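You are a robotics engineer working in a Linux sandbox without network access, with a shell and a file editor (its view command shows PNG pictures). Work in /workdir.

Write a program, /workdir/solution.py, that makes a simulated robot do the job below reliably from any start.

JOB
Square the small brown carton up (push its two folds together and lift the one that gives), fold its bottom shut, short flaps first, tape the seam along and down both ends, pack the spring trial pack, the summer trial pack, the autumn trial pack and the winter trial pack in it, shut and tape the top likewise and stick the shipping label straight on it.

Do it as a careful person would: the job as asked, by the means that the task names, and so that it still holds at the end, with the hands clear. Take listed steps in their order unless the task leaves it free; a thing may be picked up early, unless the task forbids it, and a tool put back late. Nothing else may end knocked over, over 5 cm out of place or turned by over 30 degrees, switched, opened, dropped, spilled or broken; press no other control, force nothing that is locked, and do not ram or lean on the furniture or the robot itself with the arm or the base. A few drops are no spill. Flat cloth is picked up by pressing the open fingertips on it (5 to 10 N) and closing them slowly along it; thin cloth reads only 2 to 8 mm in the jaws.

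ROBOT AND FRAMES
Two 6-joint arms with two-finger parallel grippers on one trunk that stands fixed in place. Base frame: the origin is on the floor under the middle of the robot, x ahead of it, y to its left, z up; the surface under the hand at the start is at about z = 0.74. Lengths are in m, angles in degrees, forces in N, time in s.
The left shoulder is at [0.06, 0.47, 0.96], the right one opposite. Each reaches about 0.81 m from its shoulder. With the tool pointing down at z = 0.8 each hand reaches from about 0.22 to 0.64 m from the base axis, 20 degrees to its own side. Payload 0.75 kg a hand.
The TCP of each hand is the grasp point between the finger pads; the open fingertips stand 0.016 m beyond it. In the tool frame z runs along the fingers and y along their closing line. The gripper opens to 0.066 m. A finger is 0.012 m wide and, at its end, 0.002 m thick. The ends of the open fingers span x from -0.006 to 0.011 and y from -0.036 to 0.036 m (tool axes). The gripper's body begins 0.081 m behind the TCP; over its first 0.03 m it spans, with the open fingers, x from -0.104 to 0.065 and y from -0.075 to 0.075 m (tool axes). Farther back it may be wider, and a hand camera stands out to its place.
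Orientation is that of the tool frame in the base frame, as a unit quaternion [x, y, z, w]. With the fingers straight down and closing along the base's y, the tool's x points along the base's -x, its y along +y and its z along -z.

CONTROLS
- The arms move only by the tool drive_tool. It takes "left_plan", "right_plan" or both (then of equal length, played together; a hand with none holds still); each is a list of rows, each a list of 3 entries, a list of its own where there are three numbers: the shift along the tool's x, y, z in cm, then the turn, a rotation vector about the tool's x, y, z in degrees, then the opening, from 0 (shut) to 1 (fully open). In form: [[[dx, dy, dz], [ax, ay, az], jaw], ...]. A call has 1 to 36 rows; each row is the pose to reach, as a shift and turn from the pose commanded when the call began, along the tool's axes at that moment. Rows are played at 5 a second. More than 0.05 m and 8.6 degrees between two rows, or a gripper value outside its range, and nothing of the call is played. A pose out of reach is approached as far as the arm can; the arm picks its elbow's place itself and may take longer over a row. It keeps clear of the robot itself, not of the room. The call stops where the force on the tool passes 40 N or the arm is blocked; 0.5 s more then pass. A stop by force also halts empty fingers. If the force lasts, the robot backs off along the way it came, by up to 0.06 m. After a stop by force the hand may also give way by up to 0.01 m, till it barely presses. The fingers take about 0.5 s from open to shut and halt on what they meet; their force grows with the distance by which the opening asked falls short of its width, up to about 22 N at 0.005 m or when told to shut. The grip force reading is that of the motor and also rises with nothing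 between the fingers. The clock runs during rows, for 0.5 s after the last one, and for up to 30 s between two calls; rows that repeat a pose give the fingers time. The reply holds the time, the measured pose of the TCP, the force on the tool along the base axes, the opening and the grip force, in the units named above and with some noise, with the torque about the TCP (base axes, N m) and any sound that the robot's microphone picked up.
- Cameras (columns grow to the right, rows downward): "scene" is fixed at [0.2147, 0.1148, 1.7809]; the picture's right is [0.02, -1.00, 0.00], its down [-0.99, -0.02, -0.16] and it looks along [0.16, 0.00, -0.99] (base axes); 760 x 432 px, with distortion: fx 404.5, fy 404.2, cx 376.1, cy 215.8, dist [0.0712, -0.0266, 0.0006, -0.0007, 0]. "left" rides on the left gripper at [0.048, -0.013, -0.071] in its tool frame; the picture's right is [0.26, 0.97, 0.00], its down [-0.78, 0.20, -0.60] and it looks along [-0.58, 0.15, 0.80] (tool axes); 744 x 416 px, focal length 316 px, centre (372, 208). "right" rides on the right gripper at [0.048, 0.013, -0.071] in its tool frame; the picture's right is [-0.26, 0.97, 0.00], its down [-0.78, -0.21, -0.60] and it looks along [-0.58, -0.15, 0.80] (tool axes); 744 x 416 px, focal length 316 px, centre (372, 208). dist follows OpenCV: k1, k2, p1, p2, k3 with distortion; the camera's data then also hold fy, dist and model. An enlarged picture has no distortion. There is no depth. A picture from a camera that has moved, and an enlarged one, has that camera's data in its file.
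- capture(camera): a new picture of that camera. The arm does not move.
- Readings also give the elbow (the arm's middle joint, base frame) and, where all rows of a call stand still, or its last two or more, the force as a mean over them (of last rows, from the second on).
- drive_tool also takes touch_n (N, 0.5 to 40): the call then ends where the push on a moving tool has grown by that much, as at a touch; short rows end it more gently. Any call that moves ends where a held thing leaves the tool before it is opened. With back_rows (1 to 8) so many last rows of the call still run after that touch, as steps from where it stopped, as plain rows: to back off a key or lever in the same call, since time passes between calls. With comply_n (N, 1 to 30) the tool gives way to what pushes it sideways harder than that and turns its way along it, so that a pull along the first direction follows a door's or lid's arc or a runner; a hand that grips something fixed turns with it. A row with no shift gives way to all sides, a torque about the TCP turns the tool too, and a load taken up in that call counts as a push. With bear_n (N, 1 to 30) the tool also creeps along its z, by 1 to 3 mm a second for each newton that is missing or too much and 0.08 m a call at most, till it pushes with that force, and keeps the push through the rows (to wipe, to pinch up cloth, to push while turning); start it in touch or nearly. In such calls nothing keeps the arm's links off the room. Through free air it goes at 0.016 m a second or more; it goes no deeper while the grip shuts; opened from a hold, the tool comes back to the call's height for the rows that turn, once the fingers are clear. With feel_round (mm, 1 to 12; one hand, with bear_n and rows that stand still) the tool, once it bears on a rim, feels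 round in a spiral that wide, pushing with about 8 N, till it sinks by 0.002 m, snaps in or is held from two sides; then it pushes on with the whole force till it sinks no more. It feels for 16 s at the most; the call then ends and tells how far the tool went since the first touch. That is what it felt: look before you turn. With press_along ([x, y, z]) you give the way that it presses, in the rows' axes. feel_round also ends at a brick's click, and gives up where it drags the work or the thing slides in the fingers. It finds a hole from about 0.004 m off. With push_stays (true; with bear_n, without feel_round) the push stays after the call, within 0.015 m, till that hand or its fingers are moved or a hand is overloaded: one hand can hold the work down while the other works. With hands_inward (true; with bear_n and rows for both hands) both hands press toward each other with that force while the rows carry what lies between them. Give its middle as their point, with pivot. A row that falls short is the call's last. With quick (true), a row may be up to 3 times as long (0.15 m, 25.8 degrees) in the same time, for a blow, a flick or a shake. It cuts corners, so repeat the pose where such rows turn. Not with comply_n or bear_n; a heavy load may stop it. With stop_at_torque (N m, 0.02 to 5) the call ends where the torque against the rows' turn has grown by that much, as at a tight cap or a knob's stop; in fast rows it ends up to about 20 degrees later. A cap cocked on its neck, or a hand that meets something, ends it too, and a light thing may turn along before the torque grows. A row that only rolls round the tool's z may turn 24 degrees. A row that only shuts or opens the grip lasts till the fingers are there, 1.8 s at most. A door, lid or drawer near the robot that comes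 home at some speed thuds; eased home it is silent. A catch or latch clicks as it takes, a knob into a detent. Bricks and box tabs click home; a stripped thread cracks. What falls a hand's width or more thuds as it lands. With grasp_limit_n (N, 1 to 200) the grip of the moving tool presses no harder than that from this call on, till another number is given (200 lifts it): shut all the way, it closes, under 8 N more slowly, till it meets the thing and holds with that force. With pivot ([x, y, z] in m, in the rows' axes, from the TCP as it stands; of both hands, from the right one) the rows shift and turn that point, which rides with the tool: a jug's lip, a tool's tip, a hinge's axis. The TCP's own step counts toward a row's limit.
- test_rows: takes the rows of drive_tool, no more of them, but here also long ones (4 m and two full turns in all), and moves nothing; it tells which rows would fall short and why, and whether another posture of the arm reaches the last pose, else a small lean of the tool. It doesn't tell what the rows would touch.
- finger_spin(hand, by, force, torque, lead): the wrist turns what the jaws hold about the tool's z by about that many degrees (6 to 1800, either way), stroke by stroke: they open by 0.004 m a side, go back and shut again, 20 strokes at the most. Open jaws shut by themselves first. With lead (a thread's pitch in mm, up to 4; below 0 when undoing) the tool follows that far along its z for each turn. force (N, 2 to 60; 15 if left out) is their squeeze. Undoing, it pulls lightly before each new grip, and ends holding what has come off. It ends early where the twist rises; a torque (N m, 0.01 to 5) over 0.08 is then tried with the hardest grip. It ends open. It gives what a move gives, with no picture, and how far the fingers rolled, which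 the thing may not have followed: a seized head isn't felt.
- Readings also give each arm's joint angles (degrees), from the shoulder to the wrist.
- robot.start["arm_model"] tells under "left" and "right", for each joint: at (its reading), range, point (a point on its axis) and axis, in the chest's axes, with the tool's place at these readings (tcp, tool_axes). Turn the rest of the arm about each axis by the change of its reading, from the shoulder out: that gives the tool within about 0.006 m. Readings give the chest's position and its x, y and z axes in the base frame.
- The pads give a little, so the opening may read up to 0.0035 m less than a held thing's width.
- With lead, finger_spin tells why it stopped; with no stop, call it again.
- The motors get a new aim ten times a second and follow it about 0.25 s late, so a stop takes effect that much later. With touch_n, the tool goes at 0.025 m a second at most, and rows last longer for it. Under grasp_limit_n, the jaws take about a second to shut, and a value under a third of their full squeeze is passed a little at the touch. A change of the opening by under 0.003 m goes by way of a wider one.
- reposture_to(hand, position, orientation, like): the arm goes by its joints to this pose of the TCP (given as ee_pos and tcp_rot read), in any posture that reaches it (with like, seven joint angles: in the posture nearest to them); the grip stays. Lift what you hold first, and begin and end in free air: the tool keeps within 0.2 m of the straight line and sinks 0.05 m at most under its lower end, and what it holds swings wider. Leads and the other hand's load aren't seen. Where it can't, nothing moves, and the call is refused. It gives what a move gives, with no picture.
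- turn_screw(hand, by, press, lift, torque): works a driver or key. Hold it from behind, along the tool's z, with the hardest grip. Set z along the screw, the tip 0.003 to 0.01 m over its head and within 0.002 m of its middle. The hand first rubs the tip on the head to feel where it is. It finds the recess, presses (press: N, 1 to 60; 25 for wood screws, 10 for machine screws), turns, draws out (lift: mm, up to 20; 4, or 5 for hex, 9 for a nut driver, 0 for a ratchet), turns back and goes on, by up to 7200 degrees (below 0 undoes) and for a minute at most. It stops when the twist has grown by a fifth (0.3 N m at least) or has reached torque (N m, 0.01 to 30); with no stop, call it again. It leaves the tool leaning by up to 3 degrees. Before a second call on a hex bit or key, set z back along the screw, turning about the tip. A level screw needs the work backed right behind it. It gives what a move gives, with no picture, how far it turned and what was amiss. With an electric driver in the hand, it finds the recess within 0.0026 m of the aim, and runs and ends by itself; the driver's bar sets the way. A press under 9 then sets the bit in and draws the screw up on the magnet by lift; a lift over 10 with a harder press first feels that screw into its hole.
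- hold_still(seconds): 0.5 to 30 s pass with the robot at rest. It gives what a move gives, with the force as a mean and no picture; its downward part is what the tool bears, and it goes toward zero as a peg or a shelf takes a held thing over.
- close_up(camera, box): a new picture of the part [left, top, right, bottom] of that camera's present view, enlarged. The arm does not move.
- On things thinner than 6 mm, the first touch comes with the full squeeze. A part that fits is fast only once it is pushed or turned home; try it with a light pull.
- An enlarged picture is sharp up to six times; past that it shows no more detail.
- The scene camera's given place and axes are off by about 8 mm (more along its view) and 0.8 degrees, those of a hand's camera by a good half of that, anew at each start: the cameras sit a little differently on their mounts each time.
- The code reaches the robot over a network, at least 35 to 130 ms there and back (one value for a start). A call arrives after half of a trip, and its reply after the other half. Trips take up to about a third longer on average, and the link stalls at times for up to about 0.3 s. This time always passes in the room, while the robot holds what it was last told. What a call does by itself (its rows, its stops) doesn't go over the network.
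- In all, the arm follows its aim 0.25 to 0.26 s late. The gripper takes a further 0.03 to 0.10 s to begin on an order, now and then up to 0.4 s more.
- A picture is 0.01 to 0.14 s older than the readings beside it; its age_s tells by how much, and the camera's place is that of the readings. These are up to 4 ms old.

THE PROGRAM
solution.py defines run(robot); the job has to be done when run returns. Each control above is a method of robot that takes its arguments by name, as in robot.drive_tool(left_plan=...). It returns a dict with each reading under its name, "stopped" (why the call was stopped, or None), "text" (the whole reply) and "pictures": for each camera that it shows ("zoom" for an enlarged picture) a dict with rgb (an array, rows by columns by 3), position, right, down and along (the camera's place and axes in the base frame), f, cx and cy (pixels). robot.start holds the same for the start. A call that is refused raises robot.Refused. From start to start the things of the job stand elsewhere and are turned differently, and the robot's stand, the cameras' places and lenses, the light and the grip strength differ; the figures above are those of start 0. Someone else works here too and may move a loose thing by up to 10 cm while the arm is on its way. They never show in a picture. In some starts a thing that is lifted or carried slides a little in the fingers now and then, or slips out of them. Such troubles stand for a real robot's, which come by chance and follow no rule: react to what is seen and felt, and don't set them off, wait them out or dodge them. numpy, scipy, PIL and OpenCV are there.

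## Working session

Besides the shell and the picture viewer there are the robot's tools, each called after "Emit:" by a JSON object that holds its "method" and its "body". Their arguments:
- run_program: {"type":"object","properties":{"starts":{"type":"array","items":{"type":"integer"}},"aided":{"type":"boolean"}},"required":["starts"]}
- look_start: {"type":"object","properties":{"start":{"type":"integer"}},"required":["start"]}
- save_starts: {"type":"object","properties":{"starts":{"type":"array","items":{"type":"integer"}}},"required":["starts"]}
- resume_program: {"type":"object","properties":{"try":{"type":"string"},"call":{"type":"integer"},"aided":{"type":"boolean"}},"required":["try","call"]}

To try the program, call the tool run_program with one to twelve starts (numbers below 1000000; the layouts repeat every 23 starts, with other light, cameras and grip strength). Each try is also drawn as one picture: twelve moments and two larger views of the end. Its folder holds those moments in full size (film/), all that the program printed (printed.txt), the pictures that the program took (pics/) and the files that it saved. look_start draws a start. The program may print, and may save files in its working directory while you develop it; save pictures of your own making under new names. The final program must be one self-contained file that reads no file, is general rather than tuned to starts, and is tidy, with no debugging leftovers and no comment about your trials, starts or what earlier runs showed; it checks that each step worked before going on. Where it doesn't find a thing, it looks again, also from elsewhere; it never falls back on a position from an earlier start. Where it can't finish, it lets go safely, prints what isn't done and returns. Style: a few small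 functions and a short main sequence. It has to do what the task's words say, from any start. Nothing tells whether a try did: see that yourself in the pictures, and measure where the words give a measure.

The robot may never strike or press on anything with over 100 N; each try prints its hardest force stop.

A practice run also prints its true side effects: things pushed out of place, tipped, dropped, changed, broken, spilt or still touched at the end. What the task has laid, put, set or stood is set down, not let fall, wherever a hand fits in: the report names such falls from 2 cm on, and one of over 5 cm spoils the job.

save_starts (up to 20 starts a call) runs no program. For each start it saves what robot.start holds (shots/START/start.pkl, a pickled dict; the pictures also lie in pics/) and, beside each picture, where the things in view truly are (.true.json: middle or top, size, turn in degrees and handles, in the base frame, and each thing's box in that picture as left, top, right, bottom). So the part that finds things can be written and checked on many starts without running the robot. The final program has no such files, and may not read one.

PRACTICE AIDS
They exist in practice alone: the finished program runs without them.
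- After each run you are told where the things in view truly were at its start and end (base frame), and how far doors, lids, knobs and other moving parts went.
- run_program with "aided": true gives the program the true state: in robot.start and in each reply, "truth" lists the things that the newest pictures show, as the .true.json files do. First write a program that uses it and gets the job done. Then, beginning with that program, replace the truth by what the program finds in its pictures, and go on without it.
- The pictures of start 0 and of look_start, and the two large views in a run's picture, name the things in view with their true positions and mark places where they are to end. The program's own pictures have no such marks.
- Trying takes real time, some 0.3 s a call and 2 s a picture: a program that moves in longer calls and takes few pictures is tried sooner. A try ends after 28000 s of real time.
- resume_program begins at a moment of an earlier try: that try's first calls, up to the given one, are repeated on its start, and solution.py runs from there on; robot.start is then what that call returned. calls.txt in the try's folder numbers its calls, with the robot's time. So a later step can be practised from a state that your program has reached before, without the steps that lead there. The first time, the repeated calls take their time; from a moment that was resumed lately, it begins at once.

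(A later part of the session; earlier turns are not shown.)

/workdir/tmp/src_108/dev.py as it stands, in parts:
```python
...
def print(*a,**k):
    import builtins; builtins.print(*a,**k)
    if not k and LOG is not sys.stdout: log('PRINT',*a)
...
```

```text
truly, at the start (base frame, m): small brown carton middle [0.499, -0.096, 0.742], turned -93.0 degrees; spring trial pack middle [0.444, 0.108, 0.76], turned -13.0 degrees; small brown carton inside top [0.454, -0.094, 0.818], turned -93.0 degrees; summer trial pack middle [0.333, 0.234, 0.76], turned -126.0 degrees; autumn trial pack middle [0.416, 0.394, 0.76], turned -137.0 degrees; winter trial pack middle [0.555, 0.07, 0.76], turned 83.0 degrees; shipping label middle [0.565, 0.259, 0.815], turned -80.0 degrees; small brown carton left bottom flap middle [0.416, -0.056, 0.748], turned to 0.0 degrees (shut 90.0, open 0.0); small brown carton front bottom flap middle [0.41, -0.091, 0.742], turned to 0.0 degrees (shut 90.0, open 0.0); label feeder middle [0.59, 0.264, 0.777], turned -80.0 degrees; small brown carton left wall middle [0.5, -0.061, 0.748], turned to 2.0 degrees (shut 90.0, open 0.0); small brown carton back bottom flap middle [0.402, -0.241, 0.751], turned to 0.0 degrees (shut 90.0, open 0.0); small brown carton back wall middle [0.491, -0.245, 0.751], turned to 178.0 degrees (shut 90.0, open 0.0); small brown carton left top flap middle [0.585, -0.065, 0.748], turned to 0.0 degrees (shut 90.0, open 0.0); small brown carton front top flap middle [0.587, -0.1, 0.742], turned to 0.0 degrees (shut 90.0, open 0.0)
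truly, at the end (base frame, m): small brown carton middle [0.434, -0.087, 0.792], turned -48.0 degrees; shipping label middle [0.399, -0.118, 0.845], turned -137.0 degrees; small brown carton back top flap middle [0.349, -0.165, 0.843], turned to 89.9 degrees (shut 90.0, open 0.0); red tape gun middle [0.457, -0.466, 0.769], turned 30.0 degrees; small brown carton back wall middle [0.321, -0.191, 0.792], turned to 90.4 degrees (shut 90.0, open 0.0); small brown carton right top flap middle [0.427, -0.193, 0.839], turned to 90.0 degrees (shut 90.0, open 0.0); small brown carton right wall middle [0.453, -0.221, 0.792], turned to 89.6 degrees (shut 90.0, open 0.0); small brown carton front top flap middle [0.405, -0.112, 0.843], turned to 90.3 degrees (shut 90.0, open 0.0); small brown carton left top flap middle [0.328, -0.084, 0.839], turned to 90.0 degrees (shut 90.0, open 0.0); label feeder middle [0.59, 0.264, 0.777], turned -80.0 degrees; small brown carton left wall middle [0.302, -0.056, 0.792], turned to 89.6 degrees (shut 90.0, open 0.0)
truly, parts that move: small brown carton left bottom flap turns from 90 (shut) to 0 (open) degrees: 0 at the start, -6.4 to 104.4 on the way, 89.7 at the end; small brown carton front bottom flap turns from 90 (shut) to 0 (open) degrees: 0 at the start, 0 to 90.3 on the way, 90 at the end; small brown carton left wall turns from 90 (shut) to 0 (open) degrees: 2 at the start, 2 to 135 on the way, 89.6 at the end; small brown carton back bottom flap turns from 90 (shut) to 0 (open) degrees: 0 at the start, 0 to 90.3 on the way, 90 at the end; small brown carton back wall turns from 90 (shut) to 0 (open) degrees: 178 at the start, 45 to 178 on the way, 90.4 at the end; small brown carton left top flap turns from 90 (shut) to 0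 (open) degrees: 0 at the start, 0 to 98.1 on the way, 90 at the end; small brown carton front top flap turns from 90 (shut) to 0 (open) degrees: 0 at the start, -48.3 to 90.3 on the way, 90.3 at the end; small brown carton back top flap turns from 90 (shut) to 0 (open) degrees: 0 at the start, -4.6 to 90.3 on the way, 89.9 at the end
pack: the winter pack has slipped out of the fingers
The label lies 0.3 degrees off the carton's length.
The carton is packed, taped and labelled.

start 303: the program ran to its end; ended at 1252 s after 753 calls; force stops 0; side effects: none; picture: runs/108_start303/film.png
truly, at the start (base frame, m): small brown carton middle [0.45, -0.101, 0.742], turned -91.0 degrees; spring trial pack middle [0.393, 0.392, 0.76], turned 35.0 degrees; small brown carton inside top [0.406, -0.1, 0.818], turned -91.0 degrees; summer trial pack middle [0.362, 0.263, 0.76], turned -177.0 degrees; autumn trial pack middle [0.472, 0.203, 0.76], turned 2.0 degrees; winter trial pack middle [0.36, 0.132, 0.76], turned -140.0 degrees; shipping label middle [0.604, 0.239, 0.815], turned -70.0 degrees; small brown carton left bottom flap middle [0.366, -0.064, 0.748], turned to 0.0 degrees (shut 90.0, open 0.0); small brown carton front bottom flap middle [0.361, -0.099, 0.742], turned to 0.0 degrees (shut 90.0, open 0.0); small brown carton left wall middle [0.451, -0.066, 0.748], turned to 2.0 degrees (shut 90.0, open 0.0); small brown carton left top flap middle [0.536, -0.067, 0.748], turned to 0.0 degrees (shut 90.0, open 0.0); small brown carton front top flap middle [0.539, -0.102, 0.742], turned to 0.0 degrees (shut 90.0, open 0.0); small brown carton back bottom flap middle [0.359, -0.249, 0.751], turned to 0.0 degrees (shut 90.0,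 open 0.0); small brown carton back wall middle [0.448, -0.251, 0.751], turned to 178.0 degrees (shut 90.0, open 0.0); label feeder middle [0.629, 0.248, 0.777], turned -70.0 degrees; small brown carton back top flap middle [0.537, -0.252, 0.751], turned to 0.0 degrees (shut 90.0, open 0.0)
truly, at the end (base frame, m): small brown carton middle [0.429, -0.094, 0.792], turned -47.0 degrees; shipping label middle [0.395, -0.132, 0.845], turned -137.0 degrees; red tape gun middle [0.494, -0.474, 0.769], turned -27.0 degrees; small brown carton back wall middle [0.317, -0.199, 0.792], turned to 90.0 degrees (shut 90.0, open 0.0); small brown carton back top flap middle [0.344, -0.173, 0.843], turned to 89.7 degrees (shut 90.0, open 0.0); small brown carton right top flap middle [0.423, -0.2, 0.839], turned to 90.0 degrees (shut 90.0, open 0.0); small brown carton right wall middle [0.449, -0.228, 0.792], turned to 90.0 degrees (shut 90.0, open 0.0)
truly, parts that move: small brown carton left bottom flap turns from 90 (shut) to 0 (open) degrees: 0 at the start, -6.2 to 105.2 on the way, 89.7 at the end; small brown carton front bottom flap turns from 90 (shut) to 0 (open) degrees: 0 at the start, -1.5 to 90.3 on the way, 90 at the end; small brown carton left wall turns from 90 (shut) to 0 (open) degrees: 2 at the start, 2 to 135 on the way, 90 at the end; small brown carton left top flap turns from 90 (shut) to 0 (open) degrees: 0 at the start, 0 to 98 on the way, 90 at the end; small brown carton front top flap turns from 90 (shut) to 0 (open) degrees: 0 at the start, -42.7 to 90.3 on the way, 90.3 at the end; small brown carton back bottom flap turns from 90 (shut) to 0 (open) degrees: 0 at the start, -1.5 to 90.3 on the way, 90 at the end; small brown carton back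 wall turns from 90 (shut) to 0 (open) degrees: 178 at the start, 45 to 178 on the way, 90 at the end; small brown carton back top flap turns from 90 (shut) to 0 (open) degrees: 0 at the start, -3 to 90.3 on the way, 89.7 at the end
tape seam: the tape does not run along the seam and down both ends
The label lies 0.9 degrees off the carton's length.
The carton is packed, taped and labelled.

start 304: the program ran to its end; ended at 1107 s after 665 calls; force stops 0; side effects: none; picture: runs/108_start304/film.png
truly, at the start (base frame, m): spring trial pack middle [0.301, 0.263, 0.76], turned -143.0 degrees; small brown carton inside top [0.284, -0.083, 0.818], turned -71.0 degrees; summer trial pack middle [0.337, 0.142, 0.76], turned 25.0 degrees; autumn trial pack middle [0.481, 0.297, 0.76], turned -169.0 degrees; winter trial pack middle [0.476, 0.159, 0.76], turned -125.0 degrees; shipping label middle [0.625, 0.184, 0.815], turned -80.0 degrees; small brown carton left wall middle [0.315, -0.035, 0.748], turned to 2.0 degrees (shut 90.0, open 0.0); small brown carton left bottom flap middle [0.235, -0.063, 0.748], turned to 0.0 degrees (shut 90.0, open 0.0); small brown carton left top flap middle [0.395, -0.008, 0.748], turned to 0.0 degrees (shut 90.0, open 0.0); small brown carton front bottom flap middle [0.242, -0.097, 0.742], turned to 0.0 degrees (shut 90.0, open 0.0); label feeder middle [0.651, 0.188, 0.777], turned -80.0 degrees; small brown carton front top flap middle [0.41, -0.04, 0.742], turned to 0.0 degrees (shut 90.0, open 0.0); small brown carton back wall middle [0.375, -0.21, 0.751], turned to 178.0 degrees (shut 90.0, open 0.0); small brown carton back bottom flap middle [0.291, -0.239, 0.751], turned to 0.0 degrees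 (shut 90.0, open 0.0); small brown carton back top flap middle [0.459, -0.182, 0.751], turned to 0.0 degrees (shut 90.0, open 0.0)
truly, at the end (base frame, m): small brown carton middle [0.435, -0.087, 0.792], turned -47.0 degrees; shipping label middle [0.4, -0.127, 0.845], turned -137.0 degrees; red tape gun middle [0.468, -0.472, 0.769], turned 16.0 degrees; small brown carton back wall middle [0.323, -0.193, 0.792], turned to 90.6 degrees (shut 90.0, open 0.0); small brown carton back top flap middle [0.351, -0.167, 0.843], turned to 90.0 degrees (shut 90.0, open 0.0); small brown carton right top flap middle [0.429, -0.194, 0.839], turned to 90.0 degrees (shut 90.0, open 0.0)
truly, parts that move: small brown carton left wall turns from 90 (shut) to 0 (open) degrees: 2 at the start, 2 to 135 on the way, 89.4 at the end; small brown carton left bottom flap turns from 90 (shut) to 0 (open) degrees: 0 at the start, -5.8 to 105.1 on the way, 89.7 at the end; small brown carton left top flap turns from 90 (shut) to 0 (open) degrees: 0 at the start, 0 to 98.1 on the way, 90 at the end; small brown carton front bottom flap turns from 90 (shut) to 0 (open) degrees: 0 at the start, 0 to 90.3 on the way, 90 at the end; small brown carton front top flap turns from 90 (shut) to 0 (open) degrees: 0 at the start, -50.1 to 90.3 on the way, 90.3 at the end; small brown carton back wall turns from 90 (shut) to 0 (open) degrees: 178 at the start, 45 to 178 on the way, 90.6 at the end; small brown carton back bottom flap turns from 90 (shut) to 0 (open) degrees: 0 at the start, 0 to 90.3 on the way, 90 at the end; small brown carton back top flap turns from 90 (shut) to 0 (open) degrees: 0 at the start, -4.3 to 90.3 on the way, 90 at the end
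pack: the spring pack is not between the fingers
pack: the autumn pack has slipped out of the fingers
The label lies 0.6 degrees off the carton's length.
The carton is packed, taped and labelled.

start 305: the program ran to its end; ended at 1123 s after 642 calls; force stops 0; side effects: none; picture: runs/108_start305/film.png
truly, at the start (base frame, m): spring trial pack middle [0.427, 0.173, 0.76], turned -177.0 degrees; small brown carton inside top [0.343, -0.099, 0.818], turned -74.0 degrees; summer trial pack middle [0.408, 0.336, 0.76], turned 13.0 degrees; autumn trial pack middle [0.638, 0.08, 0.76], turned 27.0 degrees; winter trial pack middle [0.313, 0.116, 0.76], turned -51.0 degrees; shipping label middle [0.603, 0.214, 0.815], turned -80.0 degrees; label feeder middle [0.628, 0.219, 0.777], turned -80.0 degrees; small brown carton left wall middle [0.376, -0.053, 0.748], turned to 2.0 degrees (shut 90.0, open 0.0); small brown carton left bottom flap middle [0.294, -0.077, 0.748], turned to 0.0 degrees (shut 90.0, open 0.0); small brown carton front bottom flap middle [0.301, -0.112, 0.742], turned to 0.0 degrees (shut 90.0, open 0.0); small brown carton left top flap middle [0.457, -0.029, 0.748], turned to 0.0 degrees (shut 90.0, open 0.0); small brown carton front top flap middle [0.471, -0.062, 0.742], turned to 0.0 degrees (shut 90.0, open 0.0); small brown carton back wall middle [0.428, -0.231, 0.751], turned to 178.0 degrees (shut 90.0, open 0.0); small brown carton back bottom flap middle [0.343, -0.256, 0.751], turned to 0.0 degrees (shut 90.0, open 0.0); small brown carton back top flap middle [0.513, -0.206, 0.751], turned to 0.0 degrees (shut 90.0, open 0.0)
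truly, at the end (base frame, m): small brown carton middle [0.433, -0.084, 0.792], turned -47.0 degrees; shipping label middle [0.396, -0.121, 0.845], turned -137.0 degrees; small brown carton back top flap middle [0.35, -0.164, 0.843], turned to 89.9 degrees (shut 90.0, open 0.0); red tape gun middle [0.451, -0.409, 0.769], turned 24.0 degrees; small brown carton back wall middle [0.322, -0.19, 0.792], turned to 90.4 degrees (shut 90.0, open 0.0); small brown carton right top flap middle [0.428, -0.191, 0.839], turned to 90.0 degrees (shut 90.0, open 0.0); small brown carton right wall middle [0.454, -0.219, 0.792], turned to 89.6 degrees (shut 90.0, open 0.0); small brown carton front top flap middle [0.405, -0.11, 0.843], turned to 90.3 degrees (shut 90.0, open 0.0); small brown carton left top flap middle [0.327, -0.083, 0.839], turned to 90.0 degrees (shut 90.0, open 0.0); small brown carton left wall middle [0.3, -0.056, 0.792], turned to 89.6 degrees (shut 90.0, open 0.0)
truly, parts that move: small brown carton left wall turns from 90 (shut) to 0 (open) degrees: 2 at the start, 2 to 135 on the way, 89.6 at the end; small brown carton left bottom flap turns from 90 (shut) to 0 (open) degrees: 0 at the start, -8.3 to 105 on the way, 89.7 at the end; small brown carton front bottom flap turns from 90 (shut) to 0 (open) degrees: 0 at the start, 0 to 90.3 on the way, 90 at the end; small brown carton left top flap turns from 90 (shut) to 0 (open) degrees: 0 at the start, 0 to 98.1 on the way, 90 at the end; small brown carton front top flap turns from 90 (shut) to 0 (open) degrees: 0 at the start, -50.1 to 90.3 on the way, 90.3 at the end; small brown carton back wall turns from 90 (shut) to 0 (open) degrees: 178 at the start, 45 to 178 on the way, 90.4 at the end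; small brown carton back bottom flap turns from 90 (shut) to 0 (open) degrees: 0 at the start, 0 to 90.3 on the way, 90 at the end; small brown carton back top flap turns from 90 (shut) to 0 (open) degrees: 0 at the start, -4.7 to 90.3 on the way, 89.9 at the end
pack: a finger has come down on the winter pack
The label lies 0.6 degrees off the carton's length.
The carton is packed, taped and labelled.

start 306: the program ran to its end; ended at 1077 s after 635 calls; force stops 0; side effects: none; picture: runs/108_start306/film.png
truly, at the start (base frame, m): small brown carton middle [0.468, -0.067, 0.742], turned -105.0 degrees; spring trial pack middle [0.311, 0.347, 0.76], turned 128.0 degrees; small brown carton inside top [0.425, -0.055, 0.818], turned -105.0 degrees; summer trial pack middle [0.331, 0.203, 0.76], turned -8.0 degrees; autumn trial pack middle [0.447, 0.322, 0.76], turned 62.0 degrees; winter trial pack middle [0.427, 0.15, 0.76], turned 38.0 degrees; shipping label middle [0.555, 0.23, 0.815], turned -90.0 degrees; small brown carton left bottom flap middle [0.394, -0.011, 0.748], turned to 0.0 degrees (shut 90.0, open 0.0); small brown carton front bottom flap middle [0.382, -0.044, 0.742], turned to 0.0 degrees (shut 90.0, open 0.0); small brown carton back bottom flap middle [0.344, -0.189, 0.751], turned to 0.0 degrees (shut 90.0, open 0.0); small brown carton left wall middle [0.477, -0.033, 0.748], turned to 2.0 degrees (shut 90.0, open 0.0); small brown carton back wall middle [0.43, -0.212, 0.751], turned to 178.0 degrees (shut 90.0, open 0.0); small brown carton left top flap middle [0.559, -0.054, 0.748], turned to 0.0 degrees (shut 90.0, open 0.0); small brown carton front top flap middle [0.554, -0.089, 0.742], turned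 to 0.0 degrees (shut 90.0, open 0.0); small brown carton back top flap middle [0.516, -0.234, 0.751], turned to 0.0 degrees (shut 90.0, open 0.0); label feeder middle [0.581, 0.23, 0.777], turned -90.0 degrees
truly, at the end (base frame, m): small brown carton middle [0.433, -0.088, 0.792], turned -46.0 degrees; shipping label middle [0.402, -0.124, 0.845], turned -137.0 degrees; red tape gun middle [0.427, -0.462, 0.769], turned 16.0 degrees; small brown carton back wall middle [0.323, -0.196, 0.792], turned to 90.8 degrees (shut 90.0, open 0.0); small brown carton back top flap middle [0.351, -0.169, 0.843], turned to 89.8 degrees (shut 90.0, open 0.0); small brown carton right top flap middle [0.428, -0.195, 0.839], turned to 90.0 degrees (shut 90.0, open 0.0); small brown carton right wall middle [0.455, -0.223, 0.792], turned to 89.2 degrees (shut 90.0, open 0.0)
truly, parts that move: small brown carton left bottom flap turns from 90 (shut) to 0 (open) degrees: 0 at the start, -5.9 to 105 on the way, 89.7 at the end; small brown carton front bottom flap turns from 90 (shut) to 0 (open) degrees: 0 at the start, 0 to 90.3 on the way, 90 at the end; small brown carton back bottom flap turns from 90 (shut) to 0 (open) degrees: 0 at the start, 0 to 90.3 on the way, 90 at the end; small brown carton left wall turns from 90 (shut) to 0 (open) degrees: 2 at the start, 2 to 135 on the way, 89.2 at the end; small brown carton back wall turns from 90 (shut) to 0 (open) degrees: 178 at the start, 45 to 178 on the way, 90.8 at the end; small brown carton left top flap turns from 90 (shut) to 0 (open) degrees: 0 at the start, 0 to 98 on the way, 90 at the end; small brown carton front top flap turns from 90 (shut) to 0 (open) degrees: 0 at the start, -51.2 to 90.3 on the way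, 90.3 at the end; small brown carton back top flap turns from 90 (shut) to 0 (open) degrees: 0 at the start, -3.1 to 90.3 on the way, 89.8 at the end
set aside: the winter pack has slipped out of the fingers
square up: the carton has sprung back
The label lies 0.8 degrees off the carton's length.
The carton is packed, taped and labelled.

start 307: the program ran to its end; ended at 1157 s after 665 calls; force stops 0; side effects: none; picture: runs/108_start307/film.png
truly, at the start (base frame, m): small brown carton middle [0.406, -0.104, 0.742], turned -81.0 degrees; spring trial pack middle [0.454, 0.326, 0.76], turned 140.0 degrees; small brown carton inside top [0.362, -0.111, 0.818], turned -81.0 degrees; summer trial pack middle [0.339, 0.374, 0.76], turned -25.0 degrees; autumn trial pack middle [0.433, 0.16, 0.76], turned 52.0 degrees; winter trial pack middle [0.583, 0.166, 0.76], turned 120.0 degrees; shipping label middle [0.575, 0.329, 0.815], turned -117.0 degrees; small brown carton left bottom flap middle [0.316, -0.083, 0.748], turned to 0.0 degrees (shut 90.0, open 0.0); small brown carton left wall middle [0.4, -0.069, 0.748], turned to 2.0 degrees (shut 90.0, open 0.0); label feeder middle [0.599, 0.317, 0.777], turned -117.0 degrees; small brown carton front bottom flap middle [0.318, -0.118, 0.742], turned to 0.0 degrees (shut 90.0, open 0.0); small brown carton left top flap middle [0.484, -0.055, 0.748], turned to 0.0 degrees (shut 90.0, open 0.0); small brown carton front top flap middle [0.493, -0.089, 0.742], turned to 0.0 degrees (shut 90.0, open 0.0); small brown carton back bottom flap middle [0.342, -0.266, 0.751], turned to 0.0 degrees (shut 90.0, open 0.0); small brown carton back wall middle [0.43, -0.252, 0.751], turned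 to 178.0 degrees (shut 90.0, open 0.0); small brown carton back top flap middle [0.518, -0.237, 0.751], turned to 0.0 degrees (shut 90.0, open 0.0)
truly, at the end (base frame, m): small brown carton middle [0.43, -0.08, 0.792], turned -45.0 degrees; shipping label middle [0.395, -0.118, 0.845], turned -134.0 degrees; small brown carton back wall middle [0.323, -0.191, 0.792], turned to 90.7 degrees (shut 90.0, open 0.0); label feeder middle [0.599, 0.317, 0.777], turned -117.0 degrees; small brown carton back top flap middle [0.35, -0.163, 0.843], turned to 89.8 degrees (shut 90.0, open 0.0); small brown carton right top flap middle [0.428, -0.187, 0.839], turned to 90.0 degrees (shut 90.0, open 0.0)
truly, parts that move: small brown carton left bottom flap turns from 90 (shut) to 0 (open) degrees: 0 at the start, -5.2 to 104.6 on the way, 89.7 at the end; small brown carton left wall turns from 90 (shut) to 0 (open) degrees: 2 at the start, 2 to 135 on the way, 89.3 at the end; small brown carton front bottom flap turns from 90 (shut) to 0 (open) degrees: 0 at the start, -1.1 to 90.3 on the way, 90 at the end; small brown carton left top flap turns from 90 (shut) to 0 (open) degrees: 0 at the start, 0 to 98.1 on the way, 90 at the end; small brown carton front top flap turns from 90 (shut) to 0 (open) degrees: 0 at the start, -50.8 to 90.3 on the way, 90.3 at the end; small brown carton back bottom flap turns from 90 (shut) to 0 (open) degrees: 0 at the start, -1.4 to 90.3 on the way, 90 at the end; small brown carton back wall turns from 90 (shut) to 0 (open) degrees: 178 at the start, 45 to 178 on the way, 90.7 at the end; small brown carton back top flap turns from 90 (shut) to 0 (open) degrees: 0 at the start, -2.6 to 90.3 on the way, 89.8 at the end
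tape seam: the tape gun has slipped out of the fingers
pack: the autumn pack is not between the fingers
The label lies 0.3 degrees off the carton's length.
The carton is packed, taped and labelled.

start 308: the program ran to its end; ended at 1066 s after 615 calls; force stops 0; side effects: none; picture: runs/108_start308/film.png
truly, at the start (base frame, m): spring trial pack middle [0.322, 0.327, 0.76], turned 33.0 degrees; small brown carton inside top [0.291, -0.086, 0.818], turned -77.0 degrees; summer trial pack middle [0.319, 0.205, 0.76], turned 76.0 degrees; autumn trial pack middle [0.445, 0.356, 0.76], turned 1.0 degrees; winter trial pack middle [0.443, 0.155, 0.76], turned -104.0 degrees; shipping label middle [0.588, 0.224, 0.815], turned -79.0 degrees; label feeder middle [0.614, 0.229, 0.777], turned -79.0 degrees; small brown carton left wall middle [0.327, -0.042, 0.748], turned to 2.0 degrees (shut 90.0, open 0.0); small brown carton left bottom flap middle [0.244, -0.061, 0.748], turned to 0.0 degrees (shut 90.0, open 0.0); small brown carton front bottom flap middle [0.248, -0.096, 0.742], turned to 0.0 degrees (shut 90.0, open 0.0); small brown carton left top flap middle [0.409, -0.022, 0.748], turned to 0.0 degrees (shut 90.0, open 0.0); small brown carton front top flap middle [0.421, -0.055, 0.742], turned to 0.0 degrees (shut 90.0, open 0.0); small brown carton back wall middle [0.37, -0.222, 0.751], turned to 178.0 degrees (shut 90.0, open 0.0); small brown carton back bottom flap middle [0.283, -0.242, 0.751], turned to 0.0 degrees (shut 90.0, open 0.0); small brown carton back top flap middle [0.456, -0.201, 0.751], turned to 0.0 degrees (shut 90.0, open 0.0)
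truly, at the end (base frame, m): small brown carton middle [0.441, -0.086, 0.792], turned -48.0 degrees; shipping label middle [0.404, -0.124, 0.845], turned -138.0 degrees; small brown carton back top flap middle [0.356, -0.165, 0.843], turned to 89.8 degrees (shut 90.0, open 0.0); small brown carton back wall middle [0.328, -0.19, 0.792], turned to 90.4 degrees (shut 90.0, open 0.0); small brown carton right top flap middle [0.434, -0.193, 0.839], turned to 90.0 degrees (shut 90.0, open 0.0); small brown carton right wall middle [0.459, -0.221, 0.792], turned to 89.6 degrees (shut 90.0, open 0.0); red tape gun middle [0.52, -0.445, 0.769], turned 19.0 degrees; small brown carton front top flap middle [0.412, -0.112, 0.843], turned to 90.3 degrees (shut 90.0, open 0.0); small brown carton left top flap middle [0.335, -0.084, 0.839], turned to 90.0 degrees (shut 90.0, open 0.0); small brown carton left wall middle [0.309, -0.056, 0.792], turned to 89.6 degrees (shut 90.0, open 0.0)
truly, parts that move: small brown carton left wall turns from 90 (shut) to 0 (open) degrees: 2 at the start, 2 to 135 on the way, 89.6 at the end; small brown carton left bottom flap turns from 90 (shut) to 0 (open) degrees: 0 at the start, -7.6 to 104.2 on the way, 89.7 at the end; small brown carton front bottom flap turns from 90 (shut) to 0 (open) degrees: 0 at the start, 0 to 90.3 on the way, 90 at the end; small brown carton left top flap turns from 90 (shut) to 0 (open) degrees: 0 at the start, 0 to 98.1 on the way, 90 at the end; small brown carton front top flap turns from 90 (shut) to 0 (open) degrees: 0 at the start, -51.4 to 90.3 on the way, 90.3 at the end; small brown carton back wall turns from 90 (shut) to 0 (open) degrees: 178 at the start, 45 to 178 on the way, 90.4 at the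 end; small brown carton back bottom flap turns from 90 (shut) to 0 (open) degrees: 0 at the start, 0 to 90.3 on the way, 90 at the end; small brown carton back top flap turns from 90 (shut) to 0 (open) degrees: 0 at the start, -4 to 90.3 on the way, 89.8 at the end
pack: the autumn pack is not between the fingers
The label lies 0.3 degrees off the carton's length.
The carton is packed, taped and labelled.

start 309: the program ran to its end; ended at 1065 s after 625 calls; force stops 0; side effects: none; picture: runs/108_start309/film.png
truly, at the start (base frame, m): spring trial pack middle [0.246, 0.255, 0.76], turned -58.0 degrees; small brown carton inside top [0.272, -0.116, 0.818], turned -56.0 degrees; summer trial pack middle [0.389, 0.41, 0.76], turned -66.0 degrees; autumn trial pack middle [0.405, 0.235, 0.76], turned -62.0 degrees; winter trial pack middle [0.312, 0.11, 0.76], turned -147.0 degrees; shipping label middle [0.526, 0.193, 0.815], turned -108.0 degrees; small brown carton left top flap middle [0.36, -0.015, 0.748], turned to 0.0 degrees (shut 90.0, open 0.0); small brown carton front top flap middle [0.383, -0.042, 0.742], turned to 0.0 degrees (shut 90.0, open 0.0); small brown carton left wall middle [0.289, -0.062, 0.748], turned to 2.0 degrees (shut 90.0, open 0.0); small brown carton left bottom flap middle [0.218, -0.109, 0.748], turned to 0.0 degrees (shut 90.0, open 0.0); small brown carton front bottom flap middle [0.235, -0.14, 0.742], turned to 0.0 degrees (shut 90.0, open 0.0); small brown carton back top flap middle [0.466, -0.167, 0.751], turned to 0.0 degrees (shut 90.0, open 0.0); small brown carton back wall middle [0.392, -0.216, 0.751], turned to 178.0 degrees (shut 90.0, open 0.0); small brown carton back bottom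 flap middle [0.318, -0.265, 0.751], turned to 0.0 degrees (shut 90.0, open 0.0); label feeder middle [0.551, 0.185, 0.777], turned -108.0 degrees; leaflet middle [0.748, -0.153, 0.873], turned -95.0 degrees
truly, at the end (base frame, m): small brown carton middle [0.437, -0.081, 0.792], turned -48.0 degrees; shipping label middle [0.413, -0.118, 0.845], turned -137.0 degrees; red tape gun middle [0.437, -0.415, 0.769], turned 24.0 degrees; small brown carton back top flap middle [0.353, -0.16, 0.843], turned to 89.8 degrees (shut 90.0, open 0.0); small brown carton back wall middle [0.325, -0.186, 0.792], turned to 90.8 degrees (shut 90.0, open 0.0); small brown carton right top flap middle [0.431, -0.188, 0.839], turned to 90.0 degrees (shut 90.0, open 0.0); small brown carton right wall middle [0.457, -0.216, 0.792], turned to 89.2 degrees (shut 90.0, open 0.0); small brown carton front top flap middle [0.409, -0.106, 0.843], turned to 90.3 degrees (shut 90.0, open 0.0); small brown carton left top flap middle [0.332, -0.079, 0.839], turned to 90.0 degrees (shut 90.0, open 0.0); small brown carton back bottom flap middle [0.353, -0.16, 0.742], turned to 90.0 degrees (shut 90.0, open 0.0); small brown carton left wall middle [0.306, -0.051, 0.792], turned to 89.2 degrees (shut 90.0, open 0.0); label feeder middle [0.551, 0.185, 0.777], turned -108.0 degrees
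truly, parts that move: small brown carton left top flap turns from 90 (shut) to 0 (open) degrees: 0 at the start, 0 to 98.1 on the way, 90 at the end; small brown carton front top flap turns from 90 (shut) to 0 (open) degrees: 0 at the start, -51.9 to 90.3 on the way, 90.3 at the end; small brown carton left wall turns from 90 (shut) to 0 (open) degrees: 2 at the start, 2 to 135 on the way, 89.2 at the end; small brown carton left bottom flap turns from 90 (shut) to 0 (open) degrees: 0 at the start, -6 to 104.7 on the way, 89.7 at the end; small brown carton front bottom flap turns from 90 (shut) to 0 (open) degrees: 0 at the start, 0 to 90.3 on the way, 90 at the end; small brown carton back top flap turns from 90 (shut) to 0 (open) degrees: 0 at the start, -4.3 to 90.3 on the way, 89.8 at the end; small brown carton back wall turns from 90 (shut) to 0 (open) degrees: 178 at the start, 45 to 178 on the way, 90.8 at the end; small brown carton back bottom flap turns from 90 (shut) to 0 (open) degrees: 0 at the start, 0 to 90.3 on the way, 90 at the end
pack: the spring pack has slipped out of the fingers
The label lies 0.3 degrees off the carton's length.
The carton is packed, taped and labelled.

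start 310: the program ran to its end; ended at 1079 s after 605 calls; force stops 0; side effects: none; picture: runs/108_start310/film.png
truly, at the start (base frame, m): small brown carton middle [0.387, -0.12, 0.742], turned -88.0 degrees; spring trial pack middle [0.31, 0.357, 0.76], turned -109.0 degrees; small brown carton inside top [0.343, -0.122, 0.818], turned -88.0 degrees; summer trial pack middle [0.29, 0.193, 0.76], turned 73.0 degrees; autumn trial pack middle [0.442, 0.344, 0.76], turned 149.0 degrees; winter trial pack middle [0.438, 0.142, 0.76], turned 128.0 degrees; shipping label middle [0.575, 0.172, 0.815], turned -97.0 degrees; small brown carton left wall middle [0.386, -0.085, 0.748], turned to 2.0 degrees (shut 90.0, open 0.0); small brown carton left bottom flap middle [0.301, -0.088, 0.748], turned to 0.0 degrees (shut 90.0, open 0.0); small brown carton front bottom flap middle [0.298, -0.123, 0.742], turned to 0.0 degrees (shut 90.0, open 0.0); small brown carton left top flap middle [0.471, -0.083, 0.748], turned to 0.0 degrees (shut 90.0, open 0.0); small brown carton front top flap middle [0.476, -0.118, 0.742], turned to 0.0 degrees (shut 90.0, open 0.0); small brown carton back wall middle [0.392, -0.27, 0.751], turned to 178.0 degrees (shut 90.0, open 0.0); small brown carton back bottom flap middle [0.303, -0.273, 0.751], turned to 0.0 degrees (shut 90.0, open 0.0); small brown carton back top flap middle [0.48, -0.267, 0.751], turned to 0.0 degrees (shut 90.0, open 0.0); label feeder middle [0.601, 0.168, 0.777], turned -97.0 degrees
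truly, at the end (base frame, m): small brown carton middle [0.434, -0.085, 0.792], turned -46.0 degrees; shipping label middle [0.404, -0.124, 0.845], turned -136.0 degrees; red tape gun middle [0.423, -0.499, 0.769], turned 16.0 degrees; small brown carton back top flap middle [0.351, -0.165, 0.843], turned to 89.7 degrees (shut 90.0, open 0.0); small brown carton back wall middle [0.323, -0.191, 0.792], turned to 90.5 degrees (shut 90.0, open 0.0); small brown carton right top flap middle [0.429, -0.192, 0.839], turned to 90.0 degrees (shut 90.0, open 0.0); small brown carton right wall middle [0.456, -0.219, 0.792], turned to 89.5 degrees (shut 90.0, open 0.0); small brown carton front top flap middle [0.406, -0.111, 0.843], turned to 90.3 degrees (shut 90.0, open 0.0); small brown carton left top flap middle [0.328, -0.084, 0.839], turned to 90.0 degrees (shut 90.0, open 0.0); small brown carton left wall middle [0.302, -0.057, 0.792], turned to 89.5 degrees (shut 90.0, open 0.0)
truly, parts that move: small brown carton left wall turns from 90 (shut) to 0 (open) degrees: 2 at the start, 2 to 135 on the way, 89.5 at the end; small brown carton left bottom flap turns from 90 (shut) to 0 (open) degrees: 0 at the start, -5 to 104.8 on the way, 89.7 at the end; small brown carton front bottom flap turns from 90 (shut) to 0 (open) degrees: 0 at the start, 0 to 90.3 on the way, 90 at the end; small brown carton left top flap turns from 90 (shut) to 0 (open) degrees: 0 at the start, 0 to 98 on the way, 90 at the end; small brown carton front top flap turns from 90 (shut) to 0 (open) degrees: 0 at the start, -47.4 to 90.3 on the way, 90.3 at the end; small brown carton back wall turns from 90 (shut) to 0 (open) degrees: 178 at the start, 45 to 178 on the way, 90.5 at the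 end; small brown carton back bottom flap turns from 90 (shut) to 0 (open) degrees: 0 at the start, 0 to 90.3 on the way, 90 at the end; small brown carton back top flap turns from 90 (shut) to 0 (open) degrees: 0 at the start, -3.2 to 90.3 on the way, 89.7 at the end
The label lies 0.4 degrees off the carton's length.
The carton is packed, taped and labelled.
```

```bash
cd /workdir && ls runs/108_start303 runs/108_start303/film && ls runs/108_start303/pics | grep png | tr '\n' ' ' && cat runs/108_start303/printed.txt && cat tmp/m.py && sed -n 800,1020p src/job.py
```

```text
runs/108_start303:
calls.txt
film
film.png
pics
printed.txt
solution.py

runs/108_start303/film:
00_0s.png
01_83s.png
02_128s.png
03_193s.png
04_356s.png
05_484s.png
06_602s.png
07_689s.png
08_841s.png
09_1036s.png
10_1156s.png
11_1252s.png
000_left.png 000_right.png 000_scene.png 001_scene.png 006_zoom.png 008_zoom.png 011_zoom.png 013_zoom.png 016_zoom.png 018_zoom.png 021_zoom.png 024_zoom.png 027_zoom.png 032_zoom.png 035_zoom.png 037_zoom.png 040_zoom.png 042_zoom.png 045_zoom.png 048_zoom.png 050_zoom.png 053_zoom.png 056_scene.png 057_scene.png 058_zoom.png 060_left.png 063_zoom.png 065_right.png 067_scene.png 068_zoom.png 069_scene.png 070_scene.png 071_zoom.png 072_scene.png 073_scene.png 074_zoom.png 075_scene.png 076_scene.png 077_zoom.png 080_left.png 095_scene.png 096_zoom.png 097_scene.png 098_scene.png 099_zoom.png 102_left.png 117_scene.png 118_zoom.png 119_scene.png 120_zoom.png 122_zoom.png 130_scene.png 131_zoom.png 133_zoom.png 164_scene.png 165_zoom.png 167_zoom.png 189_scene.png 190_zoom.png 191_zoom.png 193_zoom.png 203_zoom.png 204_zoom.png 205_zoom.png 207_zoom.png 224_zoom.png 225_zoom.png 226_zoom.png 228_zoom.png 236_zoom.png 238_zoom.png 248_zoom.png 249_scene.png 250_zoom.png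 252_right.png 264_left.png 267_left.png 284_left.png 342_zoom.png 343_zoom.png 345_left.png 346_right.png 348_zoom.png 350_zoom.png 358_zoom.png 360_zoom.png 368_zoom.png 370_zoom.png 379_zoom.png 380_zoom.png 381_zoom.png 384_zoom.png 391_zoom.png 392_zoom.png 393_scene.png 394_scene.png 395_zoom.png 398_left.png 414_zoom.png 415_zoom.png 416_scene.png 417_scene.png 418_zoom.png 421_left.png 436_zoom.png 437_zoom.png 438_scene.png 439_scene.png 440_zoom.png 443_left.png 459_zoom.png 460_zoom.png 461_scene.png 462_scene.png 463_zoom.png 466_left.png 479_zoom.png 480_zoom.png 481_zoom.png 483_zoom.png 499_zoom.png 500_zoom.png 501_zoom.png 503_zoom.png 511_zoom.png 513_zoom.png 523_zoom.png 524_scene.png 525_zoom.png 527_right.png 538_left.png 541_left.png 559_left.png 562_left.png 579_left.png 581_left.png 637_zoom.png 638_zoom.png 640_left.png 641_right.png 649_zoom.png 650_zoom.png 651_zoom.png 653_left.png 654_right.png 656_zoom.png 658_zoom.png 666_zoom.png 667_scene.png 668_zoom.png 670_right.png 681_left.png 684_left.png 701_left.png 762_zoom.png 763_zoom.png 765_left.png 766_right.png 768_zoom.png 769_zoom.png 770_scene.png 771_zoom.png 774_scene.png 775_zoom.png 800_zoom.png 801_zoom.png tape seam: the tape does not run along the seam and down both ends
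The label lies 0.9 degrees off the carton's length.
The carton is packed, taped and labelled.
import sys,cv2,numpy as np,glob
r=sys.argv[1]; ims=[]
for n in sys.argv[3:]:
    f=glob.glob('/workdir/runs/%s/pics/%s_*.png'%(r,n))[0]; im=cv2.resize(cv2.imread(f),(520,296),interpolation=cv2.INTER_AREA); cv2.putText(im,n,(4,22),0,.7,(0,255,255),2); ims.append(im)
c=int(sys.argv[2])
while len(ims)%c: ims.append(ims[0]*0)
cv2.imwrite('/workdir/tmp/a.png',np.vstack([np.hstack(ims[i:i+c]) for i in range(0,len(ims),c)]))
        self.off = self.sag.copy()

    def line_up(self, eye):
        """Hover over the seam's right end until the roller is seen to be in line with it."""
        for _ in range(3):
            self.to(0.1, 0.03, -10, 1, 0.016)
            T = self.rig.pose("right")
            G, swing = eye.held_gun(T @ self.usual, self.B)
            self.held = inv(T) @ G @ turn(Y, min(-2, 6 - swing), ROLLER)          # the arm sags, and its reach is limited
            if abs(self.now()[1]) < 0.006:
                return

    def press(self, p, pitch, normal, force):
        """Roll to the point p on a face of the carton, pressing on that face."""
        rig, q = self.rig, self.rig.angles("right")
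        swing = unit(np.cross(Y, apply(inv(self.B) @ self.pose([0, 0, 0], pitch), [0, 0, 0])))
        swing = swing * (swing @ normal)                  # the gun gives way in the fingers, about them
        T = self.pose(p + self.off - 0.002 * force * swing, pitch)
        bent = yielding("right", q, -force * self.B[:3, :3] @ normal, apply(self.held, ROLLER))
        rig.go("right", biased("right", T, bent, q), step=0.008, angle=6)
        error = p - self.now()
        if normal @ Z:                                    # the top's height tells how far the gun stands out of the hand
            self.held = self.held @ shift(-np.clip(0.5 * error[2], -0.003, 0.003) * X)
            self.force = np.clip(force + 0.4 * (11 - GUN_WEIGHT - rig.force("right")[2]), 10, 22)
        else:
            error -= 0.85 * max(0, error @ normal) * swing / (swing @ normal)
        self.off += 0.6 * (error - (error @ normal) * normal); self.note(p, error)

    def rips(self):
        return len(re.findall(r"\brip\b", self.rig.last["text"]))

    def tape_top(self, start, end):
        """Roll along the seam; returns how often the tape is heard to unroll."""
        heard = 0
        for u in np.linspace(start, end, 2 + int((start - end) / 0.011)):
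            self.press(np.array([u, 0.003, 0.0135]), -10, Z, self.force)
            heard += self.rips()
        return heard

    def tape_wall(self, normal, pitch, heights, forces, aside=0.0):
        """Roll along an end wall, pressing within these forces: enough to stick, too little to wrench the gun round."""
        force, heard = forces[1], 0
        for z in np.linspace(*heights, 9):
            self.press(0.125 * normal + [0, aside, z], pitch, normal, force)
            force = np.clip(force + 0.5 * (7 - self.rig.force("right") @ self.B[:3, :3] @ normal), *forces)
            heard += self.rips()
        return heard

    def leave(self):
        """Draw the gun off the carton, to beyond its right end."""
        u, _, z = self.now()
        self.to(u + 0.015 * np.sign(u) * (z < 0.02), 0.05, -35 if u < -0.1 else 0, step=0.02)
        if u < 0:
            self.to(0.0, 0.06, -15, step=0.03)
        self.to(max(u, 0.17), 0.045, 0, step=0.03)

    def note(self, *a):
        pass


def hold_shut(rig, eye, B):
    """Press one long flap flat with each hand, then hold both with the left fingers astride the seam."""
    def press(side, B, v, z, jaw=0.0):
        return B @ (finger([0.02, -v, z], 165, 28, 180) if side == "right" else finger([-0.065, v, z], 0, 36)), jaw

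    def fold(side, angle, radius, force):
        T, _ = press(side, B, HINGE[1] - radius * sind(angle) + 0.003 * cosd(angle), radius * cosd(angle) + 0.003 * sind(angle))
        return pushing(rig, side, T, force * B[:3, :3] @ [0, mirror(side) * cosd(angle), -sind(angle)])

    B = approach(rig, lambda: eye.box(FOLDED)[0], B, lambda s, B: press(s, B, 0.05, 0.11)[0], 0.0)
    both(rig, press, (B, 0.05, 0.06))
    both(rig, fold, (38, 0.052, 0), (44, 0.052, 5.5), (58, 0.05, 6.5), (70, 0.046, 7), (82, 0.042, 7), (90, 0.04, 7), step=0.007)
    bear(rig, 17, left=-Z, right=-Z); eye.note("pressed")
    rig.go("left", *[press("left", B, 0.032 - 0.046 * jaw, 0.023, jaw) for jaw in (0, 0.25, 0.5, 0.75, 1)],
           press("left", B, -0.012, -0.002, 1.0), step=0.008)
    bear(rig, 18, left=-Z)
    rig.go("right", press("right", B, 0.036, 0.01), press("right", B, 0.04, 0.09), step=0.015)
    park(rig, "right")
    B = eye.box(SHUT)[0]
    _, v, z = apply(inv(B) @ rig.pose("left"), TIP * Z); log("   astride", round(1000 * v), round(1000 * z))
    if abs(v) > 0.032 or z > 0.021:
        raise Failed("the long flaps are not pressed flat")
    return B


def lay_tape(rig, eye, gun):
    """Roll the tape up the right end wall, along the seam and down the left end wall."""
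    gun.line_up(eye)
    for aside in (0.003, 0.011, -0.004):
        gun.to(0.16, 0.035, 15, step=0.02)
        gun.to(0.155, -0.02, 30, step=0.02)
        gun.to(0.141, -0.056, 30, 1)
        heard = gun.tape_wall(X, 30, (-0.056, -0.002), (9.5, 11.5), aside)
        gun.to(0.137, 0.028, 22)
        gun.line_up(eye)
        if heard > 1 + upright(gun.B):                    # upright, it starts on the bottom's tape
            break
    gun.to(0.1, 0.028, -10, 1)
    if gun.tape_top(0.1, 0.012) < 3:
        raise Failed("the tape does not stick")
    rig.go("left", lifted(rig.aim["left"], 0.07), step=0.008)
    aside = gun.B @ finger([-0.03, 0.052, 0.015], -62, 50)
    rig.go("left", (lifted(aside, 0.025), 0.0))
    settle(rig, "left", aside)
    rig.go("left", lifted(rig.aim["left"], -0.03), step=0.006)
    bear(rig, 18, left=-Z); eye.note("half", gun)
    gun.tape_top(0.004, -0.098)
    gun.to(-0.112, 0.028, -30)
    gun.to(-0.143, 0.015, -54)
    gun.to(-0.141, -0.005, -62, 1); eye.note("round", gun)
    gun.tape_wall(-X, -62, (-0.005, -0.062), (12, 12)); eye.note("down", gun)
    gun.to(-0.15, -0.03, -58)
    gun.to(-0.15, 0.035, -42, step=0.015)


def sealed(rig, eye):
    """Whether tape is seen along the seam and down both end walls."""
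    B = eye.box(SHUT)[0]; log("  tape", ''.join('#' if t else '.' for t in eye.tape_on_top(B)))
    if eye.tape_on_top(B).mean() < 0.9:
        return False
    rig.fly(**{s: B @ turn(X, 12 * mirror(s)) @ finger([0.19 * mirror(s), 0, 0.02], inward(s), 15) for s in SIDES}, jaw=1.0)
    walls = [eye.tape_on_wall(s, B) for s in SIDES]
    park(rig)
    return all(walls)


def tape_seam(rig, eye):
    if eye.tape_on_top(eye.standing).mean() > 0.6 and sealed(rig, eye):
        return
    fetch_gun(rig, eye)
    gun = Roller(rig, hold_shut(rig, eye, bring(rig, eye, FOLDED, TAPING, 0.018, 5)))
    way_back, T = take_gun(rig, eye), gun.pose([0.175, 0, 0.04], 10)
    rig.glide(right=(T, joints("right", T, EASY)), rate=6)
    try:
        lay_tape(rig, eye, gun)
    finally:
        if rig.load:
            gun.leave()
            return_gun(rig, eye, *way_back)
    rig.go("left", lifted(rig.pose("left"), 0.08), step=0.012)
    park(rig, "left")
    if not sealed(rig, eye):
        raise Failed("the tape does not run along the seam and down both ends")


# ------------------------------------------------------------------- label

def take_label(rig, eye):
    """Pinch the end of the label that stands out of the feeder and draw the label off."""
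    def pinch(L, x, z=0.0):
        return L @ finger([x - LABEL[0] / 2, 0, z], 0, 70, -90)

    L = eye.label()
    rig.repose("left", pinch(L, -0.1, 0.17), posture("left", pinch(L, -0.1, 0.17), True))
    for _ in range(4):
        rig.fly(pinch(L, -0.05, 0.08), jaw=0.6, flipped=True)
        L, before = eye.label(), L
        if close(L, before, 0.015, 6):
            break
    rig.go("left", pinch(L, -0.025))
    off = settle(rig, "left", pinch(L, -0.025))
    rig.go("left", off @ pinch(L, 0.018), 0.0, step=0.01); eye.note("pinched")
    rig.go("left", off @ pinch(L, -0.045, 0.015), off @ pinch(L, -0.1, 0.06), off @ pinch(L, -0.11, 0.16), step=0.01)


def put_label(rig, eye, L):
    """Lay the label down at L, hold it with the right hand while the left lets go, and smooth it on."""
    def hold(x, z):
        return L @ finger([0.018 - LABEL[0] / 2 + x, 0, z], 0, 70, -90)

    def rub(x, z, jaw=0.6):
        return L @ finger([x, 0, z], 180, 25, 180), jaw

    take_label(rig, eye)
    rig.fly(hold(0.02, 0.1), flipped=True)
    off = settle(rig, "left", hold(0.02, 0.085)); eye.note("hover")
    rig.go("left", off @ hold(0.02, 0.06), off @ hold(0.006, 0.03), off @ hold(0, 0.008), step=0.006); eye.note("laid")
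    rig.fly(right=rub(0.03, 0.08)[0], jaw=0.6)
    rig.go("right", rub(0.03, 0.02))
    rig.go("right", rub(0.03, 0), step=0.006)
    down = bear(rig, 12, right=-Z)["right"][2, 3]; eye.note("held"); log("   down", down)
    rig.go("left", 0.2, off @ hold(-0.04, 0.006), step=0.005); eye.note("out")
    rig.go("left", (off @ hold(-0.045, 0.008), 0.0), off @ hold(-0.045, -0.004), step=0.008)
    bear(rig, 16, left=-Z); eye.note("alone")
    rig.go("right", rub(0.03, 0.02))
    for jaw in (0.6, 0.25, 0.95):
        rig.go("right", rub(-0.052, 0.02, jaw), rub(-0.052, down, jaw), rub(0.062, down, jaw), rub(0.062, 0.02, jaw), step=0.01); eye.note("rubbed")
    rig.move(hold(-0.06, 0.16), rub(0.05, 0.08))
    rig.repose("left", rig.rest["left"], posture("left", rig.rest["left"]))
    park(rig); eye.note("end")


def stick_label(rig, eye):
    L = eye.box(SHUT)[0] @ shift(0, 0.026, BOARD / 2)
    if eye.label_on(L) is None:
        put_label(rig, eye, L)
    B = eye.box(SHUT)[0]
    L = eye.label_on(B @ shift(0, 0.026, BOARD / 2))
    if L is None:
        raise Failed("the label is not on the carton")
    print("The label lies %.1f degrees off the carton's length." % abs(heading((inv(B) @ L)[:3, 0])))


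# --------------------------------------------------------------------- job

STEPS = ([("getting the bearings", get_bearings)] + [("making room", set_aside, name) for name in PACKS]
         + [("squaring the carton up", square_up), ("standing it on end", stand_on_end),
            ("folding the bottom", fold_flaps), ("taping the bottom", tape_seam),
            ("turning it over", turn_over), ("opening the top", spread_flap)]
         + [("packing the %s pack" % name, pack, name) for name in PACKS]
         + [("folding the top", fold_flaps), ("taping the top", tape_seam), ("sticking the label on", stick_label),
            ("putting the tape gun back", fetch_gun)])
```

View /workdir/runs/108_start303/film.png

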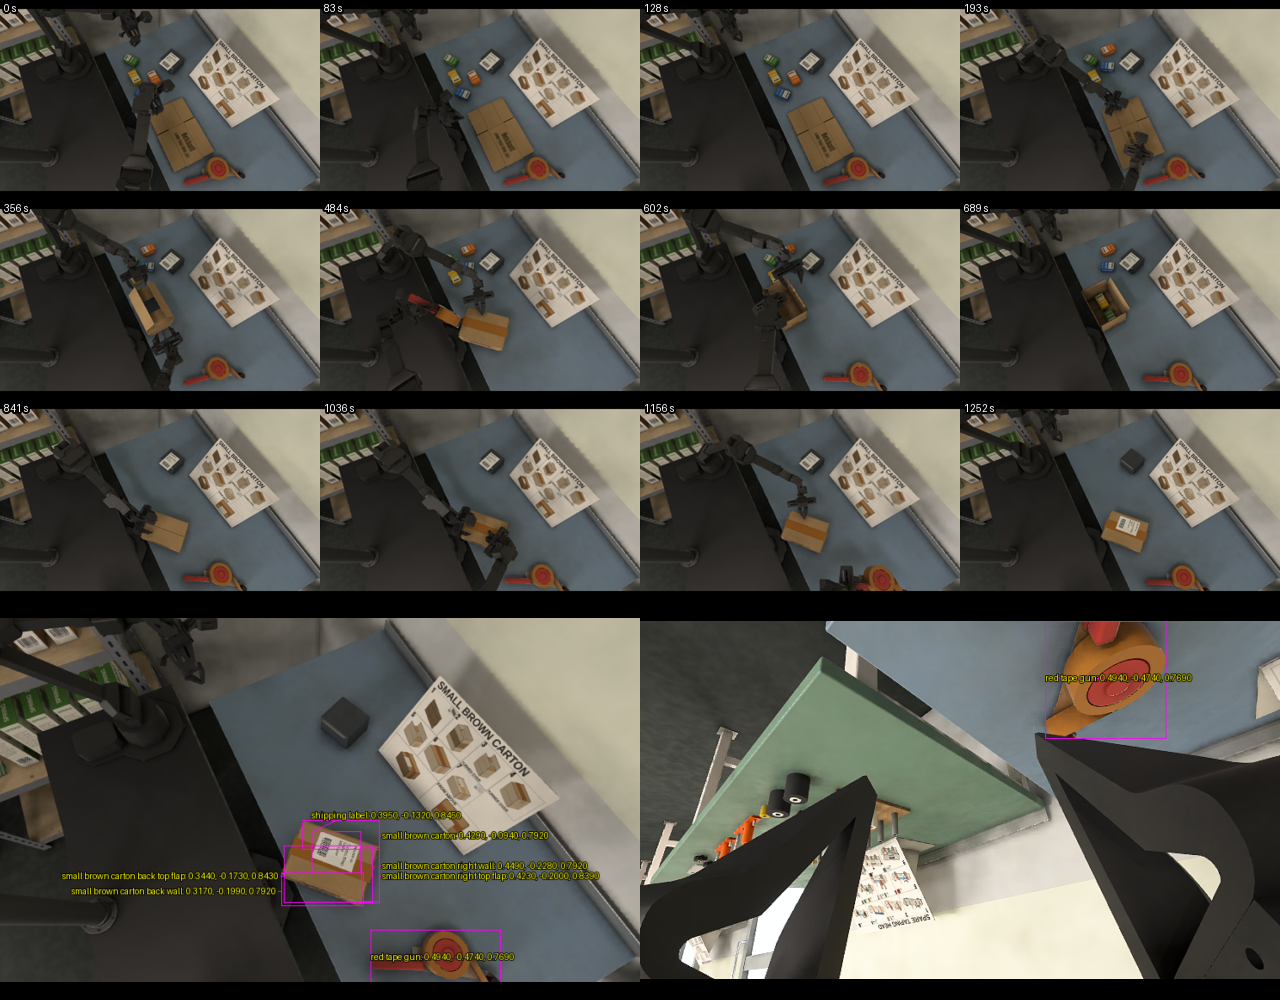

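```bash
cd /workdir && cat > tmp/v.py <<'EOF'
import sys,cv2,numpy as np,glob,os,re
run=sys.argv[1]; out=sys.argv[2]; rows=[]
for s in sys.argv[3:]:
    d='/workdir/runs/%s_start%s/pics/'%(run,s)
    fs=sorted((int(os.path.basename(f).split('_')[0]),os.path.basename(f).split('_')[1][:-4],f) for f in glob.glob(d+'*.png'))
    pairs=[i for i in range(3,len(fs)-1) if fs[i][1]=='left' and fs[i+1][1]=='right' and fs[i+1][0]==fs[i][0]+1]
    print(s,[fs[i][0] for i in pairs])
    a,b=pairs[0],pairs[-1]
    # the picture after the last pack
    k=max(i for i in range(a,b) if fs[i][1]=='left' and fs[i-1][1]=='zoom' and fs[i-2][1]=='scene' and fs[i+1][1]=='zoom')
    sel=[a-1,a,a+1,k+1,b-1,b,b+1,max(i for i in range(len(fs)) if fs[i][1]=='zoom')]
    ims=[]
    for i in sel:
        im=cv2.resize(cv2.imread(fs[i][2]),(480,272),interpolation=cv2.INTER_AREA); cv2.putText(im,'%s #%d'%(s,fs[i][0]),(4,20),0,.6,(0,255,255),2); ims.append(im)
    rows+= [np.hstack(ims[:4]),np.hstack(ims[4:])]
cv2.imwrite(out,np.vstack(rows))
EOF
python3 tmp/v.py 108 tmp/a.png 298 299 301; python3 tmp/v.py 108 tmp/b.png 302 303 304;  python3 tmp/v.py 108 tmp/c.png 305 306 307; python3 tmp/v.py 108 tmp/d.png 308 309 310
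```

```text
298 [397, 671]
299 [350, 660]
301 [350, 614]
302 [364, 662]
303 [345, 640, 653, 765]
304 [371, 671]
305 [372, 651]
306 [376, 644]
307 [393, 673]
308 [345, 621]
309 [329, 633]
310 [348, 611]
```

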